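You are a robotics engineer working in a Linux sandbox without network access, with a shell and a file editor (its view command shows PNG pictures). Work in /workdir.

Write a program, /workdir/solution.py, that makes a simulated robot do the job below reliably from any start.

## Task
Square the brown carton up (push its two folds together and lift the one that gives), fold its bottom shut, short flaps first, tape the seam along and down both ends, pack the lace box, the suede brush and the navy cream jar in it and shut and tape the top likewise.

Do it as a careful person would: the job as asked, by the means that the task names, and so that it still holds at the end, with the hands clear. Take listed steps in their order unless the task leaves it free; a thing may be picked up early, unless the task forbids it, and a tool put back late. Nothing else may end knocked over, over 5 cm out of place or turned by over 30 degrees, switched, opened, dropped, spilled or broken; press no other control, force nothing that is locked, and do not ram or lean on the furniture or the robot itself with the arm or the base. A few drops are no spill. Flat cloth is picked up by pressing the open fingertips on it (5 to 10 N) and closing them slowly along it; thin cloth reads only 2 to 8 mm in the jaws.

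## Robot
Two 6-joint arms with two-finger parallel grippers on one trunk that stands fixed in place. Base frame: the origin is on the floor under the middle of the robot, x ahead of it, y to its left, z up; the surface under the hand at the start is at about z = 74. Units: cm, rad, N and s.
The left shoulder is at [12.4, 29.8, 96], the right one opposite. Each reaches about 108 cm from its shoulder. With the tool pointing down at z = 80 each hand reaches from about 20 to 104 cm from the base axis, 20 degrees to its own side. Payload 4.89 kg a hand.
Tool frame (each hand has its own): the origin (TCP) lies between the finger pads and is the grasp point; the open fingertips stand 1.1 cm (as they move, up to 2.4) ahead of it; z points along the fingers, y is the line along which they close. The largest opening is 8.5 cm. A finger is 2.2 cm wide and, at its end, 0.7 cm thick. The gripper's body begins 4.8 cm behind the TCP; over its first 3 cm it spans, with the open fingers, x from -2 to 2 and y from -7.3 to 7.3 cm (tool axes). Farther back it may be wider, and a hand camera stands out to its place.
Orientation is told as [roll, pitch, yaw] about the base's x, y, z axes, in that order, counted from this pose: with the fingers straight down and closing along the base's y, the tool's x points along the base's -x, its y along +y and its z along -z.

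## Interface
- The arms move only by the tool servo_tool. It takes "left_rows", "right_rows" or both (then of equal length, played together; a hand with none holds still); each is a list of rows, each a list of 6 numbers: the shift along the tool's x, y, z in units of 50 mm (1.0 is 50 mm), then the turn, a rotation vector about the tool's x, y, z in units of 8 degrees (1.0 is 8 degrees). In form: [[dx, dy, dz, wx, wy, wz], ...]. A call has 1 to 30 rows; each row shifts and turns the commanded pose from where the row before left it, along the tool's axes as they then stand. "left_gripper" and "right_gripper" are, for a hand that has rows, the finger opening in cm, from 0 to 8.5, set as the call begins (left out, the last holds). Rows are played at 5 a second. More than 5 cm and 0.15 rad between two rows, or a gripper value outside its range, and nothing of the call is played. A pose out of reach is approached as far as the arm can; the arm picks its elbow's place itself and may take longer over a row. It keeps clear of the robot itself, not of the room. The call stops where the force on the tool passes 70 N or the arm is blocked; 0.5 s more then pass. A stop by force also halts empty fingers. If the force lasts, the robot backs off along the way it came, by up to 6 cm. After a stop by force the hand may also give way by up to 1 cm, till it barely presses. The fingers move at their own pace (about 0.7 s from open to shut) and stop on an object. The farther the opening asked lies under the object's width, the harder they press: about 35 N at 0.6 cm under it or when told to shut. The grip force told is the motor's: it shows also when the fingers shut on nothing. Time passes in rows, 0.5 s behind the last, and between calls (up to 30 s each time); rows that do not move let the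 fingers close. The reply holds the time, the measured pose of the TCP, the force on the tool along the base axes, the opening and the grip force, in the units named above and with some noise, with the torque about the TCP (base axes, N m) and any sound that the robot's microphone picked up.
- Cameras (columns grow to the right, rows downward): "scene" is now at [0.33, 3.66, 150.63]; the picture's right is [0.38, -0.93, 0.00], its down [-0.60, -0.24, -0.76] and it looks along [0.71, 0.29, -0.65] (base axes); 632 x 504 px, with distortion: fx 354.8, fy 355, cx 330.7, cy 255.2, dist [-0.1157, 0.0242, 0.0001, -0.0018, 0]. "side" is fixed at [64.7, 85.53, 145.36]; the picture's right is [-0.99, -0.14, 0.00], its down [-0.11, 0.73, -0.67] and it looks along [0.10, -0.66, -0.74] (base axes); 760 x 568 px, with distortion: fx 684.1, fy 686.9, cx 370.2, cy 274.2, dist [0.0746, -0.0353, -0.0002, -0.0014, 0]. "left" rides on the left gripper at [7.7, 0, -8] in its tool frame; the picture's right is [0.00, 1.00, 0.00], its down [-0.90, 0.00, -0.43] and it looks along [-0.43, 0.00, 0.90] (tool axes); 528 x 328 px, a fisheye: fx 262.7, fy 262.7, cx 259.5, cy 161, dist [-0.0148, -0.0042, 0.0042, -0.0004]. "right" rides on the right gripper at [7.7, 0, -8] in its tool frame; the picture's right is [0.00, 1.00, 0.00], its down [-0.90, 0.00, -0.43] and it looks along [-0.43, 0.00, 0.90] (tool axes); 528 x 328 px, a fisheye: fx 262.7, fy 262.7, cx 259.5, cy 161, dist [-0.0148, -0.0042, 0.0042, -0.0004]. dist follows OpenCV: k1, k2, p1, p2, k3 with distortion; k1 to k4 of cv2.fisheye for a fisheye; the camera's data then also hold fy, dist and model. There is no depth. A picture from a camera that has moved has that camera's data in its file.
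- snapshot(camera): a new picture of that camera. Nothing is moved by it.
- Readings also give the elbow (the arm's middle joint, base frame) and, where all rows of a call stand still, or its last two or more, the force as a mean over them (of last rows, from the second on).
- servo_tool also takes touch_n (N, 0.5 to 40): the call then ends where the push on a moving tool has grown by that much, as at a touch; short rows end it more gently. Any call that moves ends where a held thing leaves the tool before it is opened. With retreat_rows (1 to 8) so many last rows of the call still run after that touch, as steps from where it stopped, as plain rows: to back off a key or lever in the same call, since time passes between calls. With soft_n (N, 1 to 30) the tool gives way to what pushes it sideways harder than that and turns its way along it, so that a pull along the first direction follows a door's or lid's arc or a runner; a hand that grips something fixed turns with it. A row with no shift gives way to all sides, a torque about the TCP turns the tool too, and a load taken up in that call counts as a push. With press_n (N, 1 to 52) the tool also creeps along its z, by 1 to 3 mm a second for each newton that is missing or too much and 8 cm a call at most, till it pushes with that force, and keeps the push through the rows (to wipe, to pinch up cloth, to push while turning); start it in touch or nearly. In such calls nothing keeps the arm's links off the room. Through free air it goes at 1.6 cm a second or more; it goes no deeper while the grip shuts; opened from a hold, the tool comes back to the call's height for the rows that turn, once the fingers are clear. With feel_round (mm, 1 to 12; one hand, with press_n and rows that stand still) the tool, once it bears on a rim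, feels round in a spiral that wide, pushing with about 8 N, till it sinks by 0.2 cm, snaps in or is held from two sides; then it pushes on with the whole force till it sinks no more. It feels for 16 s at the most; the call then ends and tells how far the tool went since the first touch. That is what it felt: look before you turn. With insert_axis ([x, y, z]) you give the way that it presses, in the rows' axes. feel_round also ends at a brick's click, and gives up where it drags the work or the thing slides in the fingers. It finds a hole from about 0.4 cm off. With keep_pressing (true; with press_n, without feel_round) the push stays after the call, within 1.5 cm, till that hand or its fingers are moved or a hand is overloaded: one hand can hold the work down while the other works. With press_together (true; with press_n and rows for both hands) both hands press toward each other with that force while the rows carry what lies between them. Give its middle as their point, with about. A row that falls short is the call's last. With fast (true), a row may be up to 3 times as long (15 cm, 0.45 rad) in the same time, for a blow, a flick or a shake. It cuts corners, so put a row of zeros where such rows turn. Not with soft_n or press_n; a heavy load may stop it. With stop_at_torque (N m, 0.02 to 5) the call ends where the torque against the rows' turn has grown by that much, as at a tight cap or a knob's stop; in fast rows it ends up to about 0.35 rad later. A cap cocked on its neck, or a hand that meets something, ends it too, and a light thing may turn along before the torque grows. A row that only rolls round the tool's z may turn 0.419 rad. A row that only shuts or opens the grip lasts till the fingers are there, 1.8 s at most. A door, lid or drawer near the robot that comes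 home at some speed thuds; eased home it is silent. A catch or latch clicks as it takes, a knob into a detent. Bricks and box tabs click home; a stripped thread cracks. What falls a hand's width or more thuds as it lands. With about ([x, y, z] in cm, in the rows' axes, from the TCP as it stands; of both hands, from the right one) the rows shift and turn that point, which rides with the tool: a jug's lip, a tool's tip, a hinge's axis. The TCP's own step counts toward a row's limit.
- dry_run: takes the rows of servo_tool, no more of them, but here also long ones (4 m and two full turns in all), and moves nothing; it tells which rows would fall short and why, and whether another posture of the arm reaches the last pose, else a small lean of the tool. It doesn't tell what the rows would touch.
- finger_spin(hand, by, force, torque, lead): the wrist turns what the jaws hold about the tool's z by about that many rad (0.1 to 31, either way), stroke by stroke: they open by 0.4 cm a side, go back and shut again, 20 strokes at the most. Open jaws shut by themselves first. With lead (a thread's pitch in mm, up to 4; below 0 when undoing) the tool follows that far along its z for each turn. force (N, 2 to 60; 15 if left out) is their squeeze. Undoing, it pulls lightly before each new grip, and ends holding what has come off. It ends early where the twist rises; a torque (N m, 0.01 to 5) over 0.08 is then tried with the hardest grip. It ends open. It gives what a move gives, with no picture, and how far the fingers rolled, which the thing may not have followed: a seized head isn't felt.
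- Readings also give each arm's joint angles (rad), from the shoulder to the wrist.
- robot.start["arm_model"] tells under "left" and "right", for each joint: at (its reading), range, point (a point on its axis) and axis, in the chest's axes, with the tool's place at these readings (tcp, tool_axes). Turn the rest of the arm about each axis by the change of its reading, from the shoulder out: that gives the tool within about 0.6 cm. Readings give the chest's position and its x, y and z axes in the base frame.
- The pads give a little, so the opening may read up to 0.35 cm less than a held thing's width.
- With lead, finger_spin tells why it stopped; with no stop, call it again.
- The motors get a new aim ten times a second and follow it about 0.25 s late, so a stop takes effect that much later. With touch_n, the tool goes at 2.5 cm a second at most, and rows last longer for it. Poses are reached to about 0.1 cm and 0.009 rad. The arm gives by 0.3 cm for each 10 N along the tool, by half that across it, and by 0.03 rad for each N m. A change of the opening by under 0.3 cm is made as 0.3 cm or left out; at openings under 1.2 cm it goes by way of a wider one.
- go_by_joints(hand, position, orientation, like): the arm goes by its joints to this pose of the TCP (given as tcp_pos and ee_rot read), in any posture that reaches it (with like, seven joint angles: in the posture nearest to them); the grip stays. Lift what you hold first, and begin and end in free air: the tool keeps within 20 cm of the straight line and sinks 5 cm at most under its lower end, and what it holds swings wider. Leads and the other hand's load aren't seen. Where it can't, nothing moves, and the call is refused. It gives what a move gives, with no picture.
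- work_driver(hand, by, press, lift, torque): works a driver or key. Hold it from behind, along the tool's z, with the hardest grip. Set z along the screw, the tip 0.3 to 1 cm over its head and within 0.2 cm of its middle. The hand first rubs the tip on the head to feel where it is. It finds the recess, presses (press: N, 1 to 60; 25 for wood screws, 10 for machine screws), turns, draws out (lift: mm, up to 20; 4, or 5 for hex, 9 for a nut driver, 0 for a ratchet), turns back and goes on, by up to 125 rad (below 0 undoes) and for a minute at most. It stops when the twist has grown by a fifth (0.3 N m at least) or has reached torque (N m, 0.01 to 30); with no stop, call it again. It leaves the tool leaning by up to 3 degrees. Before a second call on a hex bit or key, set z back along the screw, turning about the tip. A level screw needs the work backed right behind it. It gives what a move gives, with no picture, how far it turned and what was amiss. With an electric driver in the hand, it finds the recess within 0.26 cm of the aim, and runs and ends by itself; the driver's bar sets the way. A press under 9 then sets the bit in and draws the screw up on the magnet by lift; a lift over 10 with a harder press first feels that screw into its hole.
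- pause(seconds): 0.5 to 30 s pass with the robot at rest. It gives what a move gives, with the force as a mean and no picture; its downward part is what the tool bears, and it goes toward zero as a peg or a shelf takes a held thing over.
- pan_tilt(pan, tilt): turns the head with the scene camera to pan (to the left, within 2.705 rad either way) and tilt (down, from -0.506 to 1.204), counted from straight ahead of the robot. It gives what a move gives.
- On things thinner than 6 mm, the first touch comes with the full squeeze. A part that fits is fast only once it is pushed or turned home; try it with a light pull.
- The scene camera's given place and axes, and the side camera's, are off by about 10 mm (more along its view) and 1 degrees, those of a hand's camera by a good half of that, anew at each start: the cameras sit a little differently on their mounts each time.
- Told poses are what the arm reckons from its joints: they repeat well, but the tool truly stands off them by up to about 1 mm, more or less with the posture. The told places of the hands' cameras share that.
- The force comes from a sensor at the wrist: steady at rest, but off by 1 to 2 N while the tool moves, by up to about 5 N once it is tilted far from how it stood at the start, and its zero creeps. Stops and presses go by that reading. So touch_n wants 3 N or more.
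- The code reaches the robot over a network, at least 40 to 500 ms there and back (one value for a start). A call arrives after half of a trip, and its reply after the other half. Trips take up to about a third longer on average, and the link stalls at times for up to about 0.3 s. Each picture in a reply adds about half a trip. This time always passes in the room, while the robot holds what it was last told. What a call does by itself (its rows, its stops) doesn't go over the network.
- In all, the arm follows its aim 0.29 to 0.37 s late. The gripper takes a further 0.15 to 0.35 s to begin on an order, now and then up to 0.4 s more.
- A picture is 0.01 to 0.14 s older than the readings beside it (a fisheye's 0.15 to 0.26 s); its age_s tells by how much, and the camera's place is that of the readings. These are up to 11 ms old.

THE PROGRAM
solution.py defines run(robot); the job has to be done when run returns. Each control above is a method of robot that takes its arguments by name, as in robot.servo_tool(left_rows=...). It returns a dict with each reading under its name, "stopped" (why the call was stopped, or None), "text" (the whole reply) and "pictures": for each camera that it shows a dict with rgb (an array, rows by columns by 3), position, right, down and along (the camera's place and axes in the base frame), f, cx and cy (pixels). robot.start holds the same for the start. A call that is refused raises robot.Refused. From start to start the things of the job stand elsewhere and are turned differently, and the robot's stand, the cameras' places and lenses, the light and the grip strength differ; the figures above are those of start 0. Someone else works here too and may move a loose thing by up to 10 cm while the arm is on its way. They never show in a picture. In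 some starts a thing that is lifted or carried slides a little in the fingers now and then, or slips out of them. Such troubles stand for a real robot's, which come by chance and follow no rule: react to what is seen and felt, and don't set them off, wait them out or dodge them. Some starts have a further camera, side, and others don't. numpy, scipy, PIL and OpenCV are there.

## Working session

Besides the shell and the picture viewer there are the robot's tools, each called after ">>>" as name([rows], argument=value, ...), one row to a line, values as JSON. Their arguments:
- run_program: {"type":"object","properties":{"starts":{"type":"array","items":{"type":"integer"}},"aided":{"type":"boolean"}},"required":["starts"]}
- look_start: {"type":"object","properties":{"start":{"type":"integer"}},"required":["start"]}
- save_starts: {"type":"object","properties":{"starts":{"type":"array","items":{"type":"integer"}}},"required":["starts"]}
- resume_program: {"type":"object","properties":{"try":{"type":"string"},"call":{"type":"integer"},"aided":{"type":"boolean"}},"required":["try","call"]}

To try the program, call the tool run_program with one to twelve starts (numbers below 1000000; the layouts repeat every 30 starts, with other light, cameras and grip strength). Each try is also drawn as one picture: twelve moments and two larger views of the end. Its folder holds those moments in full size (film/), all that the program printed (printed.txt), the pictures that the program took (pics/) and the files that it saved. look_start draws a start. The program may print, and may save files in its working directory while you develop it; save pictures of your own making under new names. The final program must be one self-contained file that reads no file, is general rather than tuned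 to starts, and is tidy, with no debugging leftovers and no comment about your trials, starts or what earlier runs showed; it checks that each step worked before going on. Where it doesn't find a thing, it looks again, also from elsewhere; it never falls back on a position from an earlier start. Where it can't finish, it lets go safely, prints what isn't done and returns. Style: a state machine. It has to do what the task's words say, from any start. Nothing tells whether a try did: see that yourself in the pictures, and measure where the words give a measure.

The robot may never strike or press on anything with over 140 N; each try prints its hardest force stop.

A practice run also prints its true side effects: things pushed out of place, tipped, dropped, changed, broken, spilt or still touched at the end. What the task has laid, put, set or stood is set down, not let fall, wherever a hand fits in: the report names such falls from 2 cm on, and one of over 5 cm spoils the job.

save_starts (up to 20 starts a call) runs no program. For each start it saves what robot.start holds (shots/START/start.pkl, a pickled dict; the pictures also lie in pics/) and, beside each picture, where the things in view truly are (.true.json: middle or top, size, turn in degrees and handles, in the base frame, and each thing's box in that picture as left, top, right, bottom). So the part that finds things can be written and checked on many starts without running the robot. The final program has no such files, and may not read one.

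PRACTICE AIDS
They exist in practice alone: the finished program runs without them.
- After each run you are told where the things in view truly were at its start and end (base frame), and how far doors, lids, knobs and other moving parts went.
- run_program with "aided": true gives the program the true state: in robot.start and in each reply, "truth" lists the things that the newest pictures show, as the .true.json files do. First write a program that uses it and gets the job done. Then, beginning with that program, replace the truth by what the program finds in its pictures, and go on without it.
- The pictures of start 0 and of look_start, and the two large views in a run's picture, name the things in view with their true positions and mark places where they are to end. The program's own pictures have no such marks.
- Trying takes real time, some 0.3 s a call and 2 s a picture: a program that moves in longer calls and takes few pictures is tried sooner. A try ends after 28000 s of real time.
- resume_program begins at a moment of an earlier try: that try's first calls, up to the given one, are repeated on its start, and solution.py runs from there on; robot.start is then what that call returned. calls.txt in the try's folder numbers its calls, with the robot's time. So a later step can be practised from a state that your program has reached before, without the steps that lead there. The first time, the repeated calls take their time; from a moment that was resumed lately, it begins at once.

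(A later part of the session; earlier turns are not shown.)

```bash
cd /workdir && cat src/e_job.py
```

```text
# ---------------------------------------------------------------- the job

Grasp = namedtuple('Grasp', 'hand spin tilt opening')
PARKED = {'left': (vec(46, 52, 106), DOWN), 'right': (vec(46, -32, 106), DOWN)}
HOLDING = pointing(20, 25) @ rot(EZ, 10)
FOLDING = rot(EY, -15) @ rot(EX, -35) @ rot(EZ, -90) @ DOWN


class Job:
    """What is known of the bench, and one method for each state; each returns the next state."""

    def __init__(self, robot):
        self.rig = Rig(robot, self.obstacles)
        self.mounts = {hand: np.zeros(6) for hand in SIDE}
        self.furniture = [region(48, 140, -80, 90, 14), region(93, 140, -80, 90, 32), region(-50, 140, 84, 120, 120)]
        self.edge = self.station = self.carton = self.stance = self.view = self.latest = None
        self.things, self.lies, self.fallen = {}, {}, set()
        self.gun_home = self.gun_view = self.gun_slide = None
        self.holding_flaps, self.taped, self.unloaded = False, False, None
        self.end = 'bottom'
        self.packed, self.settled, self.postponed = set(), set(), set()
        self.done = set()
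        self.visits = Counter()

    # ------------------------------------------------------------ what is where

    def obstacles(self, *without):
        blocks = self.furniture + ([] if self.carton is None or 'carton' in without else [self.carton])
        without += tuple(hold.name for hold in self.rig.held.values() if hold)
        for name, block in self.things.items():
            if name not in without:
                blocks = blocks + (gun_blocks(block) if name == GUN else [block])
        return blocks

    def inside(self, block):
        return self.stance == 'top open' and self.carton.distance(block.at(z=5)) < 0

    def contents(self):
        return [name for name in ITEMS if self.inside(self.things[name])]

    def ready_to_pack(self):
        """Whether the open carton stands at the work place."""
        return self.stance == 'top open' and math.dist(self.carton[:2], self.station) < 4

    def base(self, block):
        """How thick the card is that an item lies on."""
        return 0.6 if self.inside(block) else 1.2 * (self.stance == 'flat' and block.gap(self.carton) < -0.5)

    def headroom(self, block):
        """How far a hand has to rise from an item before it can travel."""
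        return 21 if self.inside(block) else 5.5 + 2 * (block.height > 5)

    def around(self, name):
        """What a hand has to keep clear of at a thing."""
        if name == GUN:  # it may have fallen on the cloth
            return [other for other in self.obstacles(GUN) if other is not self.furniture[CLOTH]]
        if self.inside(self.things[name]):
            return self.obstacles('carton', name) + walls(self.carton)
        return self.obstacles(name)

    def set_carton(self, stance, x, y, yaw=0.0):
        self.stance, self.carton = stance, Block(x, y, yaw, *STANCES[stance][:3])

    def picture(self, hand):
        self.latest = self.rig.picture(hand).mounted(self.mounts[hand])
        return self.latest

    def look(self, hand, target, distance, bearing=0, slant=0, spins=range(0, 360, 30)):
        """A picture of the target from as near the wished direction as the arm safely gets."""
        rig = self.rig
        wish = rot(rot(EZ, bearing) @ EY, slant) @ EZ
        ways = [(0, 0)] + list(itertools.product((10, 20, 30, 42, 55), range(0, 360, 30)))
        options = [(viewpoint(target, distance, lean, toward, spin), rot(rot(EZ, toward) @ EY, lean) @ EZ)
                   for lean, toward in ways for spin in spins]
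        q = joints(hand, [pose for pose, _ in options], 1.0)
        effort = np.linalg.norm((q - joints(hand, [rig.aim[hand]], None)) * (1, 1, 1, 1, 1, 0.4), axis=1)
        cost = effort + 5 * np.array([np.linalg.norm(direction - wish) for _, direction in options])
        for index in np.argsort(np.nan_to_num(cost, nan=1e3))[:np.isfinite(cost).sum()]:
            pose, direction = options[index]
            sight = target + np.linspace(3, distance, 12)[:, None] * direction
            hidden = self.carton is not None and self.carton.distance(target) > 1 > self.carton.distance(sight).min()
            if not hidden and q[index, 3] < 0.5 and rig.clearance(hand, q[index, None], hand_balls(8.5))[0] > 3:
                rig.travel(hand, pose, 8.5)
                return self.picture(hand)
        if distance < 40:
            return self.look(hand, target, distance + 6, bearing, slant, spins)
        raise Trouble(f'the {hand} camera has no view of {target.round()}')

    def sight_carton(self, *stances):
        """Looks for the carton in one of the stances and notes where it is."""
        last = self.carton
        for bearing, slant, distance in ((180, 0, 28), (150, 25, 30), (210, 25, 36)):
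            distance += 8 * (stances[0] == 'flat')
            view = self.look('left', last.at(z=STANCES[stances[0]][2]), distance, bearing, slant,
                             last.yaw + vec(-20, 0, 20, 160, 200))
            area, yaws = last._replace(length=26, width=26), last.yaw + np.arange(-36, 37, 6)
            fits = {stance: locate([view], carton_shape(stance), area, yaws, 1.4) for stance in stances}
            stance, fit = max(fits.items(), key=lambda pair: pair[1].support)
            unmoved = stance == self.stance and math.dist(fit[:2], last[:2]) < 1 and abs(fit.yaw - last.yaw) < 4
            if fit.support > (0.4 if unmoved and slant else 0.6):  # bent flaps spoil a part of the outline
                self.set_carton(stance, *fit[:3])
                self.view = view
                return self.carton
        raise Trouble(f'the carton is not seen {stances[0]}')

    def recognise(self, name, views, area):
        """Notes where a thing is, and how it lies, if the views show it within the area."""
        lies, taken = [GUN_LIE] if name == GUN else ITEMS[name].lies[:1], []
        if name in ITEMS and (name in self.fallen or area is self.carton):
            lies, taken = ITEMS[name].lies, [self.things[other] for other in earlier_items(name)]
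        elif name in self.fallen:
            lies = [UPRIGHT, OVERTURNED, ON_EDGE]
        fits = [(locate(views, lie.shape, area, lie.yaws, taken=taken), lie) for lie in lies]
        fit, lie = max(fits, key=lambda pair: pair[0].support - pair[1].least_support)
        if fit.support > lie.least_support:
            self.things[name], self.lies[name] = Block(*fit[:3], *lie.size), lie
        return bool(fit.support > lie.least_support)

    def bench(self, name):
        """The part of the table where a thing may lie."""
        if name == GUN:
            return region(self.edge - 10, self.edge + 52, -45 if name in self.fallen else 35, 90)
        return region(self.edge, self.edge + 44, -25, 60)

    def find(self, name):
        """Looks closely at a thing: where it was last, then from other sides, then all over the table."""
        def look_into_carton(bearing, slant):
            view = self.look('left', self.carton.at(z=self.carton.height), 21, bearing, slant / 2.5)
            return self.recognise(name, [view], self.carton)

        def look_at(target, *way):
            hand = 'right' if target[1] < -8 and not self.holding_flaps else 'left'
            if not self.holding_flaps:
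                self.park(OTHER[hand])
            return self.look(hand, target, *way)

        def seen_closely(bearing, slant, again=True):
            last = self.things[name]
            if self.inside(last):
                return look_into_carton(bearing, slant)
            target = last.at(-4 * (name == GUN), 0, last.height)
            distance, size = (32, 50) if name == GUN else (25, 28)
            view = look_at(target, distance, bearing, slant)
            if not self.recognise(name, [view], Block(*target[:2], 0, size, size, 0)):
                return False
            now = self.things[name]
            centred = math.dist(target[:2], now.at(-4 * (name == GUN))[:2]) < 4
            return centred or not again or seen_closely(180, 0, False)

        if name in self.things and any(seen_closely(*way) for way in ((180, 0), (120, 25), (240, 25))):
            return self.things[name]
        if name in ITEMS and self.stance == 'top open' and look_into_carton(180, 0):
            return self.things[name]
        for x, y in ((12, 0), (30, 5), (30, 35), (15, 58), (35, 65), (20, -22)):
            view = look_at(vec(self.edge + x, y, TABLE), 36)
            if self.recognise(name, [view], self.bench(name)) and seen_closely(180, 0):
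                return self.things[name]
        raise Trouble(f'the {name} is not found')

    def park(self, hand):
        if np.linalg.norm(self.rig.pose(hand)[0] - PARKED[hand][0]) > 3:
            self.rig.travel(hand, PARKED[hand], 8.5)

    # ------------------------------------------------------------ finding everything

    def survey(self):
        """Finds the bench and the things on it, and the true places of the cameras from the flat carton."""
        stops = {'left': (((76, 34), 42, 20, 180, 0), ((80, 52), 38, 10, 180, -90),
                          ((80, 22), 38, 8, 180, -165), ((84, 10), 34, 15, 170, 100)),
                 'right': (((78, 16), 40, 25, 215, 20), ((78, 16), 38, 15, 230, -120), ((78, 20), 38, 20, 240, 110))}
        views, fits, again = {}, {}, self.visits['survey'] - 1
        for hand in ('right', 'left'):
            self.park(OTHER[hand])
            views[hand] = []
            for target, distance, slant, bearing, spin in stops[hand]:
                pose = viewpoint(vec(*target, TABLE), distance + 2 * again, slant + 4 * again, bearing, spin)
                self.rig.travel(hand, pose)
                views[hand].append(self.rig.picture(hand))
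            shape = carton_shape('flat')
            rough = locate(views[hand], shape, region(58, 102, 8, 50), range(-45, 46, 5), 1.6)
            self.mounts[hand] = np.zeros(6)
            fits[hand] = refine(views[hand], shape, np.array(rough[:3]), (2, 1.2, 0.7, 0.5), self.mounts[hand])
            if fits[hand].support < 0.65:
                raise Trouble(f'the {hand} camera does not show the flat carton')
        self.edge, contrast = table_edge(views['left'] + views['right'])
        if contrast < 2.5:
            raise Trouble('the edge of the table is not seen')
        mat = mat_edge(views['left'] + views['right'], self.edge)
        self.furniture = surroundings(self.edge, mat)
        self.set_carton('flat', *fits['left'][:3])
        for name in (*ITEMS, GUN):
            if not self.recognise(name, views['left'], self.bench(name)):
                self.find(name)
        self.station = work_place(self.edge, mat)
        return 'align'

    # ------------------------------------------------------------ making room

    def way_to_berth(self, flat):
        """The steps that take the flat carton square to the table's edge, where both arms reach its folds."""
        x, gun = self.edge + 4.5, gun_blocks(self.things[GUN])

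        def way_to(y):
            return [flat._replace(x=flat.x + (x - flat.x) * k, y=flat.y + (y - flat.y) * k, yaw=flat.yaw * (1 - k))
                    for k in np.linspace(0.125, 1, 8)]

        def room(way, blocks):
            """The gap to the blocks at the end of a way, less by what the way comes nearer to them."""
            gaps = np.minimum([[step.gap(block) for block in blocks] for step in (flat, *way)], 1)
            return gaps[-1].min() + (gaps.min(0) - gaps[[0, -1]].min(0)).min()

        def merit(y):
            way, fingers = way_to(y), region(x - 4, x + 4, y + 20, y + 23.5)
            return (room(way, [self.things[name] for name in ITEMS]) + 3 * min(room(way, gun), *map(fingers.gap, gun))
                    - 0.05 * abs(y - self.station[1] - 3))

        return way_to(max(np.arange(20, 42, 0.5), key=merit))

    def align(self):
        """Draws the flat carton to its berth under the fingertips of both hands."""
        rig = self.rig
        flat = self.sight_carton('flat')
        way = self.way_to_berth(flat)
        goal = way[-1]
        if abs(goal.x - flat.x) < 1.5 and abs(goal.y - flat.y) < 2.5 and abs(flat.yaw) < 3:
            return 'gather'
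        for name, block in self.things.items():
            if name in ITEMS and min(step.gap(block) for step in way) < min(0.3, flat.gap(block) - 0.2):
                self.find(name)
                if not (self.relocate(name, way) or self.pull(name, way)):
                    raise Trouble(f'there is no way to move the {name} out of the way')
                self.park('right')
                return 'align'
        touch = {'left': ((-1.5, 12, 1.1), rot(EY, -10) @ DOWN),
                 'right': ((-1.5, -13, 1.3), rot(EZ, 40) @ rot(EY, -30) @ DOWN)}

        def tips(block, height):
            return {hand: shifted(fingertip(block.at(*at), axes), 0, 0, height) for hand, (at, axes) in touch.items()}

        for hand, pose in tips(flat, 6).items():
            rig.travel(hand, pose, 0)
        rig.move(**tips(flat, 0.5), rest=3)
        for hand in SIDE:
            rig.press(hand, -EZ, 6, 1.6, rig.force(hand))
        depth = {hand: rig.aim[hand][0][2] - pose[0][2] for hand, pose in tips(flat, 0).items()}
        lag = 0.6 * unit(goal.at() - flat.at() + 1e-3)
        drawn = {hand: shifted(pose, *lag[:2], depth[hand]) for hand, pose in tips(goal, 0).items()}
        rig.move(**drawn, step=1.2, rest=2)
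        self.carton = goal
        rig.move(**tips(goal, 7))
        self.park('right')
        return 'align'

    def way_in(self, block, pose):
        """The poses that lead to an item: along the fingers or, into the carton, straight down."""
        if self.inside(block):
            return [shifted(pose, 0, 0, up) for up in (self.headroom(block), 15, 11, 8, 5, 2.5, 0)]
        return [backed(pose, back) for back in (7, 3, 0)]

    def grasps(self, block, hands, tilts, blocks, margin=0.0, wrist=0.0):
        """The ways to take or leave an item that are in reach and clear of the blocks, best first."""
        options, found = list(itertools.product(range(0, 360, 15 if block.length < 5 else 180), tilts)), []
        poses = [on_item(block, spin, tilt, self.base(block)) for spin, tilt in options]
        ways = [self.way_in(block, pose) + [shifted(pose, 0, 0, 5.5)] for pose in poses]
        for hand, play in itertools.product(hands, (2.8, 1.4, 0.9)[:2 + self.inside(block)]):
            gaps, heights = (self.rig.clearances(hand, ways, block.width + play, solids, 0.5 + margin)
                             for solids in (blocks, [TABLETOP]))
            for index in np.flatnonzero(np.minimum(gaps - margin / 2, heights) > 0.2):
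                grasp = Grasp(hand, *options[index], block.width + play)
                twist = abs(joints(hand, [poses[index]])[0, 5] - wrist)
                askew = abs(wrap(grasp.spin, 90)) / 15 * (block.length > block.width)
                room = min(play, 2 * gaps[index]) + min(gaps[index], 2)
                if askew < play:
< truncated lines 276-731 >
...f):
        """Lays the gun back and sees that it lies as it did; one that has fallen is brought back step by step."""
        if self.rig.held['left']:
            self.put_back('left')
        if GUN in self.fallen:
            self.park('left')
            self.release_flaps()
        gun, home = self.find(GUN), self.gun_home
        lie, near = self.lies[GUN], math.dist(gun[:2], home[:2]) < 2.5 and abs(wrap(gun.yaw - home.yaw)) < 12
        if lie is not OVERTURNED and lie is not ON_EDGE and near:
            self.gun_home = None
            self.fallen.discard(GUN)
            return 'inspect' if self.taped else 'take_gun' if self.holding_flaps else 'long_flaps'
        if GUN not in self.fallen:
            self.fallen.add(GUN)
            return 'return_gun'
        for name in ITEMS if self.end == 'bottom' else ():  # the gun may have struck them
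            self.recognise(name, [self.latest], self.things[name]._replace(length=24, width=24))
        moved = self.topple_gun() if lie is ON_EDGE else (not near and self.carry_gun()) or self.swing_gun()
        if not (moved or self.pull(GUN)):
            raise Trouble('there is no way to bring the tape gun back')
        return 'return_gun'

    def gun_side(self):
        return -1 if self.lies[GUN] is OVERTURNED else 1

    def room_for_gun(self, gun):
        free = all(part.gap(other) > 0.5 for part in gun_blocks(gun) for other in self.around(GUN))
        return free and gun.at(3)[0] > self.edge + 4

    def clear_way(self, hand, way, opening=4.2):
        return self.rig.clearances(hand, [way], opening, self.around(GUN) + [TABLETOP], 0.5)[0] > 0.2

    def take_handle(self, hand, pose):
        """Grips the handle of the fallen gun, which may rest on something."""
        rig = self.rig
        self.park(OTHER[hand])
        rig.travel(hand, shifted(pose, 0, 0, 8), 4.2)
        if rig.move(**{hand: pose}, step=0.5, touch_n=10):
            rig.move(**{hand: shifted(rig.aim[hand], 0, 0, 0.5)})
        rig.grip(hand, 0)
        if abs(rig.opening(hand) - 2.2) > 0.5:
            rig.grip(hand, 4.2)
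            raise Trouble('the tape gun is not in the fingers')
        self.note_hold(GUN, hand, pose, 5, 10)

    def can_carry(self, gun, side, spin):
        return self.clear_way('left', [shifted(on_handle(gun, side, spin), 0, 0, up) for up in (0, 5, 10)])

    def carry_gun(self):
        """Carries the gun to its place as it lies. Tells whether there is a way."""
        gun, home, side = self.things[GUN], self.gun_home, self.gun_side()
        for spin in (0, 180):
            if self.can_carry(gun, side, spin) and self.can_carry(home, side, spin):
                self.take_handle('left', on_handle(gun, side, spin))
                self.rig.move(left=shifted(self.rig.aim['left'], 0, 0, 10), step=1.5)
                self.put('left', on_handle(home, side, spin), 5, 10, math.inf)
                self.things[GUN] = home
                return True
        return False

    def swing_gun(self):
        """Lifts the gun till it hangs by the end of its handle, and lays it down where it can be carried from."""
        rig, gun, side = self.rig, self.things[GUN], self.gun_side()
        spots = [gun._replace(x=self.edge + x, y=y, yaw=yaw)
                 for yaw in (0, 25, -25) for x in (4, 10, 16) for y in range(-12, 64, 3)]
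        spots = [spot for spot in spots if self.room_for_gun(spot) and self.can_carry(spot, 1, 0)]
        spots.sort(key=lambda spot: math.dist(spot[:2], gun[:2]) + abs(spot.yaw) / 5 + 3 * spot.x)
        for tilt, hand, spin, back in itertools.product((15, 0, 30, -15, -30), SIDE, (0, 180), (0, 8, 16)):
            grip, turn_over = on_handle(gun, side, spin, tilt, -12.5), side < 0 <= tilt
            inward = unit((SHOULDER * (1, SIDE[hand], 1) - grip[0]) * (1, 1, 0))
            up = [grip, shifted(grip, 0, 0, 8), shifted(grip, *(back * inward + 30 * EZ))]
            for spot in spots[:12] if self.clear_way(hand, up) else ():
                down = [on_handle(spot, 1 if turn_over else side, spin + 180 * turn_over, 45, -12.5, angle)
                        for angle in range(80, -1, -10)]
                places, axes, _ = links(hand, np.linspace(*joints(hand, [up[-1], shifted(down[0], 0, 0, 3)], None), 30))
                across, hanging = list(zip(places, axes)), places - 20 * EZ
                swings_free = min(block.distance(hanging).min() for block in self.around(GUN)) > 4
                if swings_free and self.clear_way(hand, across + down):
                    self.take_handle(hand, grip)
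                    rig.move(**{hand: up[1:] + across + down[:-1]}, step=2)
                    rig.move(**{hand: shifted(down[-1], 0, 0, -0.3)}, step=0.5, touch_n=8)
                    rig.held[hand], self.things[GUN] = None, spot
                    rig.grip(hand, 5)
                    rig.move(**{hand: shifted(down[-1], 0, 0, 8)}, step=2)
                    return True
        return False

    def topple_gun(self):
        """Tips the gun over by its roll where it stands on its edge. Tells whether there is a way."""
        rig, gun = self.rig, self.things[GUN]
        for tilt, hand, side, spin in itertools.product((0, 20, -20, 40, -40), SIDE, (1, -1), (0, 180)):
            turns = [rot(EX, -side * angle) for angle in range(0, 51, 10)]
            tips = [(gun.at(*vec(3.5, 2.7 * side, 0) + turn @ vec(0, -2.7 * side, 8.3)),
                     rot(EZ, gun.yaw) @ turn @ rot(EY, tilt) @ rot(EZ, spin) @ DOWN) for turn in turns]
            above, away = backed(tips[0], 7), backed(tips[-1], 7)
            landing = Block(*gun.at(0, 8 * side)[:2], gun.yaw, *GUN_LIE.size)
            room = landing.at(3)[0] > self.edge + 6 and all(part.gap(self.carton) > 0 for part in gun_blocks(landing))
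            if room and self.clear_way(hand, [above, *tips, away], 8.5):
                self.park(OTHER[hand])
                rig.travel(hand, above, 8.5)
                if rig.move(**{hand: tips[0]}, step=0.5, touch_n=10):
                    raise Trouble('the fingers meet something beside the roll of tape')
                rig.grip(hand, 5.6)
                rig.move(**{hand: tips[1:]}, step=1)
                self.things[GUN] = landing
                rig.move(**{hand: away}, step=1, grip={hand: 8.5})
                return True
        return False

    def inspect(self):
        """Checks that the flaps stay shut and that the strip lies along the seam and down both ends."""
        self.release_flaps()
        carton = self.sight_carton(self.end + ' shut')
        views = [self.view]
        for hand, side in SIDE.items():
            views.append(self.look(hand, carton.at(0, 9 * side, carton.height), 27, 90 * side + carton.yaw, 42))
            self.park(hand)
        top = carton.height
        parts = [('seam', views, [carton.at(x, y, top) for x in (-0.9, 0.9) for y in np.arange(-11.5, 11.6, 0.5)])]
        parts += [(hand + ' end', [view], [carton.at(0, 12.3 * side, top - down) for down in np.arange(0.5, 3.6, 0.25)])
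                  for (hand, side), view in zip(SIDE.items(), views[1:])]
        for part, sights, points in parts:
            orange = [np.prod(view.sample(view.likeness('orange'), np.array(points)), axis=0) for view in sights]
            if np.mean(np.max(orange, axis=0) > 0.35) < 0.85:
                raise Trouble(f'there is no tape on the {part}', 'long_flaps')
        self.done |= {f'fold the {self.end} shut', f'tape the {self.end}'}
        return 'lay_over' if self.end == 'bottom' else 'finish'

    # ------------------------------------------------------------ packing

    def slot(self, name):
        x, y, _ = self.carton.at(*ITEMS[name].slot)
        return self.things[name]._replace(x=x, y=y, yaw=self.carton.yaw)

    def crowds(self, name, other):
        """Whether an item takes up the slot of another or the room that the fingers need there."""
        if name == other:
            return False
        block, slot = self.things[name], self.slot(other)
        return block.gap(slot) < -1.5 or not self.grasps(slot, ['left'], [ITEMS[other].tilt], [block], -0.3)

    def in_the_way(self, name):
        """Whether an item in the carton hinders a short flap or an item that is still to be packed."""
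        block, carton = self.things[name], self.carton
        if block.length < 5:
            block = block._replace(yaw=carton.yaw)
        across = np.abs((block.corners() - carton[:2]) @ rot(EZ, carton.yaw)[:2, 1]).max()
        swing = math.sqrt(FLAP ** 2 - (self.rim() - 1.2 - block.height) ** 2)
        return across + swing > 11.8 or any(self.crowds(name, other) for other in ITEMS if other not in self.packed)

    def set_in(self, name, grasp):
        self.packed.discard(name)
        self.pick(name, grasp)
        slot, item = self.slot(name), ITEMS[name]
        pose = on_item(slot, item.spin, item.tilt, self.base(slot))
        self.put('left', pose, self.rig.held['left'].width + 1.1, self.headroom(slot))
        self.things[name] = slot
        self.packed.add(name)
        self.rig.grip('left', 8.5)

    def rearrange(self, name, grasps):
        """Moves an item that has fallen into the carton toward its slot, or else leaves it there."""
        self.visits[name] += 1
        hopeful = self.visits[name] <= MOST_REPACKS
        if hopeful and grasps:
            self.set_in(name, grasps[0])
        elif not (hopeful and self.in_the_way(name) and (self.relocate(name) or self.pull(name))):
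            print(f'pack: the {name} stays as it lies in the carton')
            self.packed.add(name)
            self.settled.add(name)

    def set_carton_aside(self):
        """Sets the open carton as far to the right as there is room. Tells whether it has moved."""
        carton, blocks = self.carton, self.obstacles('carton', *self.contents())
        for y, x in itertools.product(self.station[1] - np.arange(26, 5, -2), (self.station[0], self.edge + 4)):
            trail = [carton._replace(x=a, y=b) for a, b in np.linspace(carton[:2], (x, y), 3)]
            way = [at_ends(step.at(z=self.rim() / 2), 0, 90, gap) for step in trail for gap in (0, 5)]
            free = all(step.gap(block) > min(1, carton.gap(block) - 0.1) for step in trail for block in blocks)
            if free and y < carton.y - 4 and all(
                    self.rig.clearances(hand, [[poses[hand] for poses in way]], 6, blocks, 0)[0] > 0 for hand in SIDE):
                self.move_carton('top open', x, y)
                return True
        return False

    def bring_near(self, name):
        """Does something toward being able to take an item that lies beyond the reach of the packing hand."""
        if self.relocate(name) or self.pull(name) or self.set_carton_aside():
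            return
        if name in self.postponed:
            raise Trouble(f'there is no way to take the {name}')
        self.postponed.add(name)

    def pack(self):
        """Sees how the things in the carton lie, and sets the next item down in its slot."""
        self.park('right')
        carton = self.sight_carton('top open')
        for name in self.contents():
            if not (self.recognise(name, [self.view], carton) or name in self.packed):
                self.find(name)
        waiting = [name for name in ITEMS
                   if name not in self.settled and (name not in self.packed or self.in_the_way(name))]
        if not waiting:
            return 'short_flaps'
        name = min(waiting, key=lambda name: (name in self.postponed, any(self.crowds(other, name) for other in ITEMS)))
        block = self.find(name)
        grasps = self.packing_grasps(name, block)
        if not self.ready_to_pack() and (self.inside(block) or self.well_placed(name, block)):
            self.move_carton('top open', *self.station)
        elif self.inside(block):
            self.rearrange(name, grasps)
        elif self.ready_to_pack() and grasps:
            self.set_in(name, grasps[0])
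        else:
            self.bring_near(name)
        return 'pack'

    def finish(self):
        """Lets go of everything and takes both hands away."""
        self.release_flaps()
        for hand in SIDE:
            if self.rig.held[hand]:
                self.put_back(hand)
            self.park(hand)

    # ------------------------------------------------------------ when something goes wrong

    def draw_back(self, hand):
        """Lifts a hand off the things on the table."""
        rig = self.rig
        rig.sync(hand)
        things = self.obstacles()[len(self.furniture):]
        for _ in range(8 if things else 0):
            steps = [shifted(rig.aim[hand], -back, 0, up) for back, up in ((0, 3), (2, 2), (3, 0))]
            steps = [step for step in steps if reachable(hand, [step], 0)]
            if not steps or rig.clearance(hand, joints(hand, [rig.aim[hand]], None), rig.balls(hand), things)[0] > 1.5:
                break
            rig.move(**{hand: steps[0]}, step=1.5)

    def recover(self):
        """Takes the hands clear, but for one that holds the flaps, and puts back what they still hold."""
        rig = self.rig
        for hand in filter(rig.lost, SIDE):
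            name, rig.held[hand] = rig.held[hand].name, None
            x, y, _ = rig.pose(hand)[0] + (12 * (name == GUN), 0, 0)
            self.things[name] = self.things[name]._replace(x=x, y=y)
            self.fallen |= {GUN, *ITEMS} if name == GUN else {name}
        for hand in ['left'] if self.holding_flaps else SIDE:
            self.draw_back(hand)
        for hand in SIDE:
            if rig.held[hand]:
                self.put_back(hand)
        if not self.holding_flaps:
            try:
                self.park('right')
            except Trouble:
                self.park('left')
                self.park('right')


STEPS = ['square the carton up', 'fold the bottom shut', 'tape the bottom', *('pack the ' + name for name in ITEMS),
         'fold the top shut', 'tape the top']
AFTER_TROUBLE = {'tape': 'take_gun'}
MOST_TROUBLES, MOST_VISITS, MOST_REPACKS = 8, 24, 5


def work(job, state):
    """Runs the states, with a recovery after each trouble, till the job is done or has to be given up."""
    troubles, troubled = Counter(), False
    while state:
        job.visits[state] += 1
        try:
            if troubled:
                job.recover()
            troubled, state = False, getattr(job, state)()
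        except Trouble as trouble:
            print(f'{state}: {trouble}')
            troubles[state] += 1
            troubled, state = True, trouble.then or AFTER_TROUBLE.get(state, state)
        if state and (troubles[state] >= MOST_TROUBLES or job.visits[state] >= MOST_VISITS):
            state = None if state == 'finish' else 'finish'
    done = job.done | {'pack the ' + name for name in job.packed}
    missing = [step for step in STEPS if step not in done]
    print('Not done: ' + ', '.join(missing) if missing else 'All done.')


def run(robot):
    work(Job(robot), 'survey')
```

```bash
cd /workdir && sed -n 274,520p src/e_job.py
```

```text
                room = min(play, 2 * gaps[index]) + min(gaps[index], 2)
                if askew < play:
                    found.append((abs(grasp.tilt) / 20 + 0.3 * twist + askew + 0.5 * (hand == 'right') - room, grasp))
        return [grasp for _, grasp in sorted(found)]

    def packing_grasps(self, name, block, margin=0.0):
        """The ways to take an item when its turn comes, with the open carton standing by."""
        carton = self.carton if self.ready_to_pack() else Block(*self.station, 0.0, *STANCES['top open'][:3])
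        gone = earlier_items(name) if self.stance == 'flat' else ()
        blocks = self.obstacles('carton', name, *gone) + [carton._replace(length=19.5, width=26.5)]
        blocks = self.around(name) if self.inside(block) else blocks
        return self.grasps(block, ['left'], [ITEMS[name].tilt], blocks, margin, math.radians(ITEMS[name].spin))

    def well_placed(self, name, block, margin=0.0):
        """Whether an item is out of the way of the work on the carton and can be taken for packing."""
        x, y = self.station
        zones = [region(x - 30, x + 11.5, y - 19.5, y + 25)]
        if self.stance == 'flat':
            zones += [region(x - 30, self.carton.x + 7.5, min(self.carton.y - 26.5, y - 22), y), self.carton]
        return all(block.gap(zone) > margin for zone in zones) and bool(self.packing_grasps(name, block, margin))

    def relocate(self, name, reserved=()):
        """Carries an item to a free place beside or behind the carton. Tells whether there is a way."""
        block, blocks = self.things[name], self.obstacles(name) + list(reserved)
        ways = {}
        for grasp in self.grasps(block, SIDE, range(-55, 36, 5), self.around(name)):
            ways.setdefault((grasp.hand, grasp.tilt), grasp)
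        yaws = range(0, 180 if block.length > block.width else 1, 30)
        spots = [block._replace(x=x, y=y, yaw=yaw) for x in self.edge + np.arange(7, 37, 1.5) for y in range(-10, 50, 2)
                 for yaw in yaws if ways and math.dist((x, y), SHOULDER[:2]) < 94]
        spots.sort(key=lambda spot: math.dist(spot[:2], block[:2]) + math.dist(spot[:2], SHOULDER[:2]))
        for for_good, spot in itertools.product((True, False)[:1 + bool(reserved)], spots):
            if (all(spot.gap(other) > (3.2 if other.height < 5 else 2) for other in blocks)
                    and (not for_good or self.well_placed(name, spot, 0.8))):
                for grasp in ways.values():
                    for there in self.grasps(spot, [grasp.hand], [grasp.tilt], blocks):
                        self.packed.discard(name)
                        self.pick(name, grasp)
                        self.put(there.hand, on_item(spot, there.spin, there.tilt, 0), there.opening)
                        self.things[name] = spot
                        return True
        return False

    def pull_ends(self, name, blocks):
        """The places that a thing can be slid to, those where it can be taken first."""
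        block = self.things[name]
        goal = (self.gun_home if name == GUN else self.slot(name) if self.inside(block) else SHOULDER)[:2]
        ends = []
        for length, bearing in itertools.product((10, 6, 3, 1.5), range(0, 360, 20)):
            trail = [block._replace(x=block.x + k * length * cos(bearing), y=block.y + k * length * sin(bearing))
                     for k in (0.3, 0.55, 0.8, 1)]
            end = trail[-1]
            if end.x > self.edge + 5 and all(part.gap(other) > min(0.3, block.gap(other) - 0.1)
                                             for part in trail for other in blocks):
                stuck = name == GUN or not self.grasps(end, ['left'], range(-30, 31, 10), blocks, 0.6)
                off = math.dist(end[:2], goal)
                if not stuck or off < math.dist(block[:2], goal) - 1.5:
                    ends.append((stuck, off, end))
        return [end for _, _, end in sorted(ends)]

    def pull(self, name, reserved=()):
        """Slides a thing under the shut fingers toward a place where it can be taken. Tells whether there is a way."""
        rig, block = self.rig, self.things[name]
        blocks, spare = self.around(name), (block.length - block.width) / 2
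        outward = math.degrees(math.atan2(block.y - SHOULDER[1], block.x - SHOULDER[0]))
        starts = [fingertip(block.at(along, 0, self.base(block) + block.height),
                            pointing(outward + swerve, dip) @ rot(EZ, spin))
                  for along in ((3,) if name == GUN else (0, spare, -spare))
                  for swerve in sorted(range(-150, 181, 30), key=abs)
                  for dip in (60, 70, 80, 50, 40, 32, 22) for spin in (0, 14, -14, 90, -90, 180)]
        rises = np.linspace(0, self.headroom(block) - 2, 7)
        gaps = rig.clearances('left', [[shifted(start, 0, 0, up) for up in rises] for start in starts], 0, blocks, 0.4)
        starts = [start for start, gap in zip(starts, gaps) if gap > 0.4]
        ends = self.pull_ends(name, blocks) if starts else []
        for end in [end for end in ends if all(end.gap(other) > 0.5 for other in reserved)]:
            shift = end.at() - block.at()
            ways = [[shifted(start, *shift / 2)] + [shifted(start, *shift[:2], up) for up in rises] for start in starts]
            for index in np.flatnonzero(rig.clearances('left', ways, 0, blocks + [TABLETOP], 0.4) > 0.4):
                start = starts[index]
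                self.park('right')
                rig.travel('left', shifted(start, 0, 0, rises[-1]), 0)
                zero = rig.feel('left')
                rig.move(left=shifted(start, 0, 0, -1.5), step=0.5, touch_n=4)
                rig.feel('left')
                rig.press('left', -EZ, 9 if name == GUN else 4.5, 1.5, zero)
                rig.move(left=shifted(rig.aim['left'], *shift), step=0.8, rest=2)
                self.things[name] = end
                rig.move(left=ways[index][-1], step=2)
                rig.grip('left', 8.5)
                return True
        return False

    def gather(self):
        """Moves the items that lie in the way, or too far off to be packed past the standing carton."""
        misplaced = [name for name in ITEMS if not self.well_placed(name, self.things[name])]
        if not misplaced:
            return 'square'
        misplaced.sort(key=lambda name: self.things[name].x)
        for action, name in itertools.product((self.relocate, self.pull), misplaced):
            if self.well_placed(name, self.find(name)) or action(name):
                self.park('right')
                self.find(name)
                return 'gather'
        raise Trouble(f'there is no way to move the {misplaced[0]}')

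    # ------------------------------------------------------------ taking and putting

    def pick(self, name, grasp):
        """Takes an item and lifts it clear."""
        rig, hand, block = self.rig, grasp.hand, self.things[name]
        self.park(OTHER[hand])
        pose, headroom = on_item(block, grasp.spin, grasp.tilt, self.base(block)), self.headroom(block)
        rig.travel(hand, self.way_in(block, pose)[0], grasp.opening)
        if refine([self.picture(hand)], self.lies[name].shape, np.array(block[:3]), (0.8,)).support < 0.4:
            raise Trouble(f'the {name} is no longer where it was')
        blocked = rig.move(**{hand: pose}, step=0.5, touch_n=10)
        if blocked:  # perhaps by a neighbour, which narrower fingers pass
            rig.move(**{hand: backed(rig.aim[hand], 2)})
            rig.grip(hand, block.width + 0.9)
            blocked = rig.move(**{hand: pose}, step=0.5, touch_n=10)
        if blocked:
            pose = shifted(rig.aim[hand], 0, 0, 0.5)
            if name not in self.fallen:  # one that has fallen may lie on top of something
                raise Trouble(f'the fingers meet something beside the {name}')
            rig.move(**{hand: pose})
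        rig.grip(hand, min(block.width, block.height) - 1.2)
        if min(abs(rig.opening(hand) - size) for size in (block.width, block.height)) > 0.75:
            rig.grip(hand, grasp.opening)
            raise Trouble(f'the {name} is not in the fingers')
        self.note_hold(name, hand, pose, grasp.opening, headroom)
        rig.move(**{hand: shifted(pose, 0, 0, headroom)}, step=1.5)

    def note_hold(self, name, hand, pose, opening, headroom):
        block = self.things[name]
        if name == GUN:
            balls = GUN_BALLS * (1, self.gun_side(), 1, 1)
        else:
            balls = [(x * (block.length - block.width) / 2, 0, self.base(block) + block.height / 2,
                      max(block.width, block.height) / 2 + 0.2) for x in (-1, 0, 1)]
        balls = np.array([(*(block.at(*middle) - pose[0]) @ pose[1], radius) for *middle, radius in balls])
        self.rig.held[hand] = Hold(name, self.rig.opening(hand), balls, pose, opening, headroom)

    def put(self, hand, pose, opening, headroom=5.5, slack=1.6):
        """Lowers a held thing till it stands, lets go and draws the hand back."""
        rig = self.rig
        rig.travel(hand, shifted(pose, 0, 0, headroom))
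        rig.move(**{hand: shifted(pose, 0, 0, -1.5)}, step=0.5, touch_n=5)
        if rig.pose(hand)[0][2] > pose[0][2] + slack:
            raise Trouble(f'the {rig.held[hand].name} meets something on its way down')
        rig.held[hand] = None
        rig.grip(hand, opening)
        rig.move(**{hand: shifted(pose, 0, 0, headroom)}, step=2)

    def put_back(self, hand):
        _, _, _, pose, opening, headroom = self.rig.held[hand]
        if pose is None:  # the gun, held for taping
            self.rig.travel(hand, shifted(self.on_gun(self.gun_home, vec(0, 0, 0)), 0, 0, 7))
            self.watch_gun()
            pose, self.things[GUN] = self.on_gun(self.gun_home, vec(0, 0, 0)), self.gun_home
        self.put(hand, pose, opening, headroom, math.inf)

    # ------------------------------------------------------------ squaring and turning the carton

    def square(self):
        """Pushes the two folds together, lifts the one that gives and bends the walls past upright."""
        rig = self.rig
        flat = self.sight_carton(*dict.fromkeys((self.stance, 'flat')))
        if self.stance == 'squared':
            self.done.add('square the carton up')
            return 'stand'
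        if abs(flat.x - self.edge - 4.5) > 2 or abs(flat.yaw) > 4:
            return 'align'
        stop, fold = flat.at(0, 20.45, 0.15), flat.at(0, -20.45, 0.9)

        def at_folds(height, left=0.7, right=-0.9):
            return {'left': two_fingers('left', stop + (0, left, height), 0),
                    'right': one_jaw(fold + (0, right, height), 25)}

        rig.travel('left', at_folds(7)['left'], 6)
        rig.travel('right', at_folds(7)['right'], 8.5)
        if rig.move(**at_folds(1.5), touch_n=12):
            raise Trouble('a hand meets something beside the folds', 'gather')
        rig.move(**at_folds(0), step=0.5, rest=3)
        zero = rig.force('right')
        rig.move(**at_folds(0, -0.3, 0.7), step=0.5, rest=3)
        if (zero - rig.force('right'))[1] < 3:
            raise Trouble('the folds are not between the fingers')
        slide = stop[1] - 12 - self.station[1]

        def raised(angle):
            part = float(np.clip((angle - 30) / 50, 0, 1))
            shift = vec(0, -slide * part, 0)
            return (two_fingers('left', stop + shift + (0, -0.3, 1.1 * part), 34 * part),
                    one_jaw(fold + shift + (0, 16.9 - 16.2 * cos(angle), 15.3 * sin(angle)), 25 + angle / 4.5))

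        def bent(angle, deeper=0.0):
            hinge = vec(flat.x, self.station[1] - 12, TABLE + 0.3)
            return shifted(on_corner(hinge, angle, 90 - angle / 2, min(30, angle / 2 - 32)), 0, 0, -deeper)

        left, right = map(list, zip(*map(raised, range(5, 101, 5))))
        self.set_carton('squared', flat.x, self.station[1])
        rig.move(left=left, right=right + [bent(102)], step=1, turn=4, rest=3)
        with suppress(Trouble):  # walls that give way under the hand only bend further, as they are meant to
            rig.press('right', -EZ, 16, 1.4, zero)
        deeper = (bent(102)[0] - rig.aim['right'][0])[2]
        rig.move(left=[shifted(rig.aim['left'], 0, 3, 1.5), shifted(rig.aim['left'], -6, 16, 20)])
        rig.move(right=[bent(angle, deeper * (127 - angle) / 25) for angle in (108, 114, 119, 124)], step=1.5)
        rig.move(right=[bent(angle) for angle in range(127, 151, 4)], step=0.4, touch_n=15)
        rig.move(right=[bent(angle) for angle in range(132, 91, -5)], step=1.5)
        rig.move(right=[shifted(rig.aim['right'], 0, -2, 1.5), shifted(rig.aim['right'], -3, -10, 6)], step=1.5)
        return 'square'

    def move_carton(self, after, x, y):
        """Takes the carton between both hands and sets it down at a place; a new stance has its near side up."""
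        rig, carton, contents = self.rig, self.carton, self.contents()
        start = carton.at(STANCES[self.stance][3], 0, STANCES[self.stance][4])
        end = vec(x, y, TABLE + STANCES[after][4])
        offset = (0, 0) if self.stance == 'bottom shut' else (-0.5, 1.0)

        def hands(part, gap, lift):
            angle = 90 if after == self.stance else 90 * part
            middle = start + (end - start) * part
            middle[2] = TABLE + lift + (start[2] - TABLE) * cos(angle) + (end[2] - TABLE) * sin(angle)
            return at_ends(middle, carton.yaw * (1 - part), angle, gap, offset)

        for hand, pose in hands(0, 5, 3).items():
            rig.travel(hand, pose, 6)
        rig.move(**hands(0, 3.5, 0), rest=3)
        zero = {hand: rig.force(hand) for hand in SIDE}

        def squeeze():
            return sum((rig.force(hand) - zero[hand])[1] * side for hand, side in SIDE.items()) / 2

        gap = -0.2
        rig.move(**hands(0, gap, 0), step=0.6, rest=3)
        while squeeze() < 8 and gap > -1.2:
            gap -= max(0.1, (10 - squeeze()) * 0.035)
            rig.move(**hands(0, gap, 0), rest=3)
        if squeeze() < 8:
            rig.move(**hands(0, 4, 0))
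            raise Trouble('the carton is not between the hands')
        way = [hands(part, gap, 1.5) for part in np.linspace(0, 1, 16)]
        rig.move(**{hand: [poses[hand] for poses in way] for hand in SIDE}, step=2.2, rest=3)
        rig.move(**hands(1, gap, -1.2), step=0.3, touch_n=4)
        rig.move(**{hand: [shifted(rig.aim[hand], 0, side * out, up) for out, up in ((1.5, 0), (5, 2))]
                    for hand, side in SIDE.items()}, step=1)
        self.set_carton(after, x - STANCES[after][3], y)
```

```bash
cd /workdir && sed -n 520,735p src/e_job.py
```

```text
        self.set_carton(after, x - STANCES[after][3], y)
        for name in contents:
            block = self.things[name]
            self.things[name] = block._replace(x=block.x + x - carton.x, y=block.y + y - carton.y)

    def stand(self):
        """Stands the squared carton on its top flaps."""
        self.sight_carton('squared', 'bottom open')
        if self.stance == 'squared':
            self.move_carton('bottom open', *self.station)
        return 'short_flaps'

    def lay_over(self):
        """First half of turning the carton upright."""
        self.sight_carton('bottom shut')
        self.move_carton('on its side', self.edge + 7, self.station[1])
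        return 'set_upright'

    def set_upright(self):
        self.sight_carton('on its side')
        self.move_carton('top open', *self.station)
        self.end = 'top'
        return 'pack'

    # ------------------------------------------------------------ flaps

    def rim(self):
        return STANCES[self.end + ' open'][4] + HALF_WALL

    def short_flaps(self):
        """Bends both short flaps far in, so that they spring back to lie flat."""
        rig = self.rig
        carton = self.sight_carton(*(f'{self.end} {flaps}' for flaps in ('open', 'half shut', 'shut')))
        turn = rot(EZ, carton.yaw)
        self.set_carton(self.end + ' half shut', *carton[:3])

        def pose(hand, angle):
            side = SIDE[hand]
            lean = np.interp(angle, [100, 150, 175], [25, 14, 4])
            axes = turn @ rot(EY, -18 * (hand == 'right')) @ rot(EX, -side * lean) @ rot(EZ, -side * 90) @ DOWN
            return on_flap(carton.at(2, side * 12.1, self.rim() - 0.4), -side * turn @ EY, angle,
                           np.interp(angle, [90, 150], [5.5, 4.5]), axes)

        for hand in SIDE:
            rig.travel(hand, shifted(pose(hand, -30), 0, SIDE[hand], 2), 0)
        sweep = {hand: [pose(hand, angle) for angle in np.linspace(-15, 165, 20)] for hand in SIDE}
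        rig.move(**sweep, step=1.5, rest=3)
        behind = max(np.linalg.norm(rig.pose(hand)[0] - rig.aim[hand][0]) for hand in SIDE)
        for hand, side in SIDE.items():  # the carton may have slid: each flap is drawn on till it resists
            rig.move(**{hand: shifted(rig.aim[hand], *(1.2 * side * turn @ EY))}, step=0.15, touch_n=4)
        rig.move(**{hand: [pose(hand, 145), pose(hand, 125), pose(hand, 100), shifted(pose(hand, 80), 0, 0, 3),
                           shifted(pose(hand, 80), -3, 9 * side, 6)] for hand, side in SIDE.items()}, step=2)
        if behind > 1.2:
            raise Trouble('a short flap does not fold in')
        return 'long_flaps'

    def long_flaps(self):
        """Folds both long flaps down and leaves the right hand holding them."""
        rig = self.rig
        self.taped = False
        self.release_flaps()
        self.park('right')
        carton = self.sight_carton(self.end + ' half shut', self.end + ' shut')
        turn, rim = rot(EZ, carton.yaw), self.rim()
        self.set_carton(self.end + ' half shut', *carton[:3])

        def hands(angle):
            radius = np.interp(angle, [-15, 15], [7.1, 6.5])
            return {'left': on_flap(carton.at(8.7, 1, rim), -turn @ EX, angle, radius, turn @ FOLDING),
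                    'right': on_flap(carton.at(-8.7, 1, rim), turn @ EX, angle, 6.5, turn @ HOLDING)}

        def sweep(*angles):
            return {hand: [hands(angle)[hand] for angle in np.linspace(*angles)] for hand in SIDE}

        rig.travel('right', shifted(hands(-20)['right'], -2, -2, 2), 0)
        rig.travel('left', shifted(hands(-20)['left'], 1, 8, 4), 0)
        rig.move(**hands(-20), step=2, rest=3)
        self.unloaded = rig.force('right')
        if rig.move(**sweep(-15, 65, 11), step=0.5, touch_n=17):
            rig.move(**{hand: shifted(rig.aim[hand], 2.5 * side, 0, 0) for hand, side in SIDE.items()}, step=1)
            raise Trouble('the long flaps jam', 'short_flaps')
        rig.move(**sweep(72, 88, 3), step=1, rest=2)
        rig.move(right=[fingertip(carton.at(x, y, rim + 0.8), turn @ HOLDING) for x, y in ((-1, 1), (1.8, 1.5))],
                 left=shifted(hands(90)['left'], *(4 * turn @ EY)), step=1.2, rest=3)
        self.hold_flaps()
        self.set_carton(self.end + ' shut', *carton[:3])
        rig.move(left=[shifted(rig.aim['left'], 0, 3, 4), shifted(rig.aim['left'], -2, 12, 8)])
        rig.grip('left', 8.5)
        return 'take_gun'

    def hold_flaps(self):
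        self.holding_flaps = True
        self.rig.press('right', -EZ, 12, 3, self.unloaded)

    def release_flaps(self):
        rig = self.rig
        if self.holding_flaps:
            self.holding_flaps = False
            if not self.taped:  # the flaps spring up
                self.carton = self.carton._replace(height=self.rim() + 6)
            rig.move(right=[shifted(rig.aim['right'], 0, 0, 3), shifted(rig.aim['right'], -8, -8, 8)], step=2)

    # ------------------------------------------------------------ tape

    def on_gun(self, gun, pivot):
        """The pose that holds the lying gun, turned about a point of it if the wrist's range asks for that."""
        for turn in range(25):
            axes = rot(EZ, gun.yaw - turn)
            pose = self.despite_slide((gun.at(*pivot) + axes @ (GUN_GRIP - pivot), axes @ GUN_TOOL))
            if reachable('left', [pose, shifted(pose, -2, 0, 8)]):
                return pose
        raise Trouble('the handle of the tape gun is out of reach')

    def grasp_gun(self, gun):
        rig = self.rig
        self.gun_slide = np.zeros(3), np.eye(3)
        pose = self.on_gun(gun, GUN_GRIP)
        rig.travel('left', shifted(pose, -2, 0, 8), 6)
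        fit = refine([self.picture('left')], GUN_SHAPE, np.array(gun[:3]), (0.8, 0.5))
        if fit.support < 0.4 or math.dist(fit[:2], gun[:2]) > 1:
            raise Trouble('the tape gun is no longer where it was')
        if rig.move(left=[shifted(pose, 0, 0, 4), pose], step=0.5, touch_n=10):
            raise Trouble('the fingers meet something beside the handle of the tape gun')
        rig.grip('left', 0)
        if abs(rig.opening('left') - 2.2) > 0.5:
            rig.grip('left', 6)
            raise Trouble('the tape gun is not in the fingers')
        self.gun_home = gun
        rig.held['left'] = Hold(GUN, rig.opening('left'), np.c_[in_hand(GUN_BALLS), GUN_BALLS[:, 3]], None, 6, 5.5)
        rig.move(left=shifted(pose, 0, 0, 0.6), rest=2)
        self.gun_view = self.picture('left')
        rig.move(left=shifted(pose, 0, 0, 7), step=1.5)

    def watch_gun(self, most=180):
        """Looks how far the gun has slid in the jaws since it was grasped."""
        self.gun_slide = shift, turn = slide(self.gun_view, self.picture('left'), 'red', in_hand(GUN_MARKS))
        balls = np.c_[in_hand(GUN_BALLS) @ turn.T + shift, GUN_BALLS[:, 3]]
        self.rig.held['left'] = self.rig.held['left']._replace(balls=balls)
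        if turn[0, 0] < cos(most):
            raise Trouble('the tape gun has turned in the fingers')

    def despite_slide(self, pose):
        shift, turn = self.gun_slide
        return pose[0] - pose[1] @ turn.T @ shift, pose[1] @ turn.T

    def take_gun(self):
        if self.gun_home:
            return 'return_gun'
        self.hold_flaps()
        self.sight_carton(self.end + ' shut')
        self.grasp_gun(self.find(GUN))
        return 'tape'

    def with_gun(self, along, height, lean, aside=0.0):
        """The pose that has the roller's axis at a place over the seam; the gun leans toward the far end."""
        carton = self.carton
        turn = rot(EZ, carton.yaw)
        nose, flank = turn @ vec(0, -sin(lean), -cos(lean)), -turn @ EX
        axes = np.column_stack([nose, np.cross(flank, nose), flank])
        roller = carton.at(aside, along, carton.height + height)
        return self.despite_slide((roller - axes @ (GUN_ROLLER - GUN_GRIP), axes @ GUN_TOOL))

    def tape(self):
        """Rolls one strip up the right end, along the seam and down the left end, and cuts it."""
        rig, carton = self.rig, self.carton
        seam = rot(EZ, carton.yaw) @ EY
        zeros = {}

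        def way(*stops):
            return [self.with_gun(*stop) for stop in stops]

        def roll(direction, stops, reach):
            """Presses the roller on and rolls it through the stops."""
            depth, leans = 0.0, sorted(zeros)
            for along, height, lean in stops:
                pose = self.with_gun(along, height, lean)
                rig.move(left=shifted(pose, *(depth * direction)), step=1.2, turn=3, rest=3)
                zero = [np.interp(lean, leans, [zeros[key][axis] for key in leans]) for axis in range(3)]
                rig.press('left', direction, 7, reach, np.array(zero))
                depth = (rig.aim['left'][0] - pose[0]) @ direction

        rig.travel('left', self.with_gun(12, 8, 55, 7))
        self.watch_gun(8)
        for along, lean in ((12, 55), (0, 25), (-12, 5)):
            rig.move(left=self.with_gun(along, 7, lean, 7), step=3, rest=4)
            zeros[lean] = rig.force('left')
        rig.move(left=way((-16, 5, -8, 5), (-17.5, 2, -18), (-15.5, -5.5, -20)), step=2.5, rest=4)
        zeros[-20] = rig.force('left')
        rig.sync('left')
        self.watch_gun()
        rig.heard.clear()
        roll(seam, [(-14.2, height, -20) for height in (-5.5, -3, -0.2)], 3.5)
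        rig.move(left=way((-12.9, 1.2, -18), (-12.3, 2.1, -12), (-11.3, 2.1, 0)), step=1, turn=3)
        roll(-EZ, [(-11, 1.5, 5), (-9, 1.5, 12)], 3)
        if not any('rip' in sound for sound in rig.heard):
            raise Trouble('no tape comes off the roll')
        axes = rig.aim['right'][1]
        aside = [fingertip(carton.at(-5.5, 0, carton.height + up), axes) for up in (1, 0)]
        rig.move(right=[shifted(rig.aim['right'], -1, -0.5, 1.8), *aside], step=2, rest=3)
        self.hold_flaps()
        roll(-EZ, [(along, 1.0, np.interp(along, [-11, -4, 11.3], [5, 25, 55])) for along in (-9, -4, 1, 6, 11.3)], 3)
        rig.move(left=way((12.2, 1.1, 55), (13.3, 0.9, 55), (14, 0.1, 55)), step=1)
        roll(-seam, [(14, -0.8, 55), (14, -3, 55), (14, -5.5, 55)], 3.5)
        depth = rig.aim['left'][0] - self.with_gun(14, -5.5, 55)[0]
        for lean in (47, 43, 40, 37):
            if not any('snap' in sound for sound in rig.heard):
                rig.move(left=shifted(self.with_gun(14, -5.5, lean), *depth), turn=2, rest=3)
        self.taped = True
        rig.move(left=way((16, -5.5, 42), (19, -2, 38)), step=1.5)
        return 'return_gun'

    def return_gun(self):
        """Lays the gun back and sees that it lies as it did; one that has fallen is brought back step by step."""
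        if self.rig.held['left']:
            self.put_back('left')
        if GUN in self.fallen:
```

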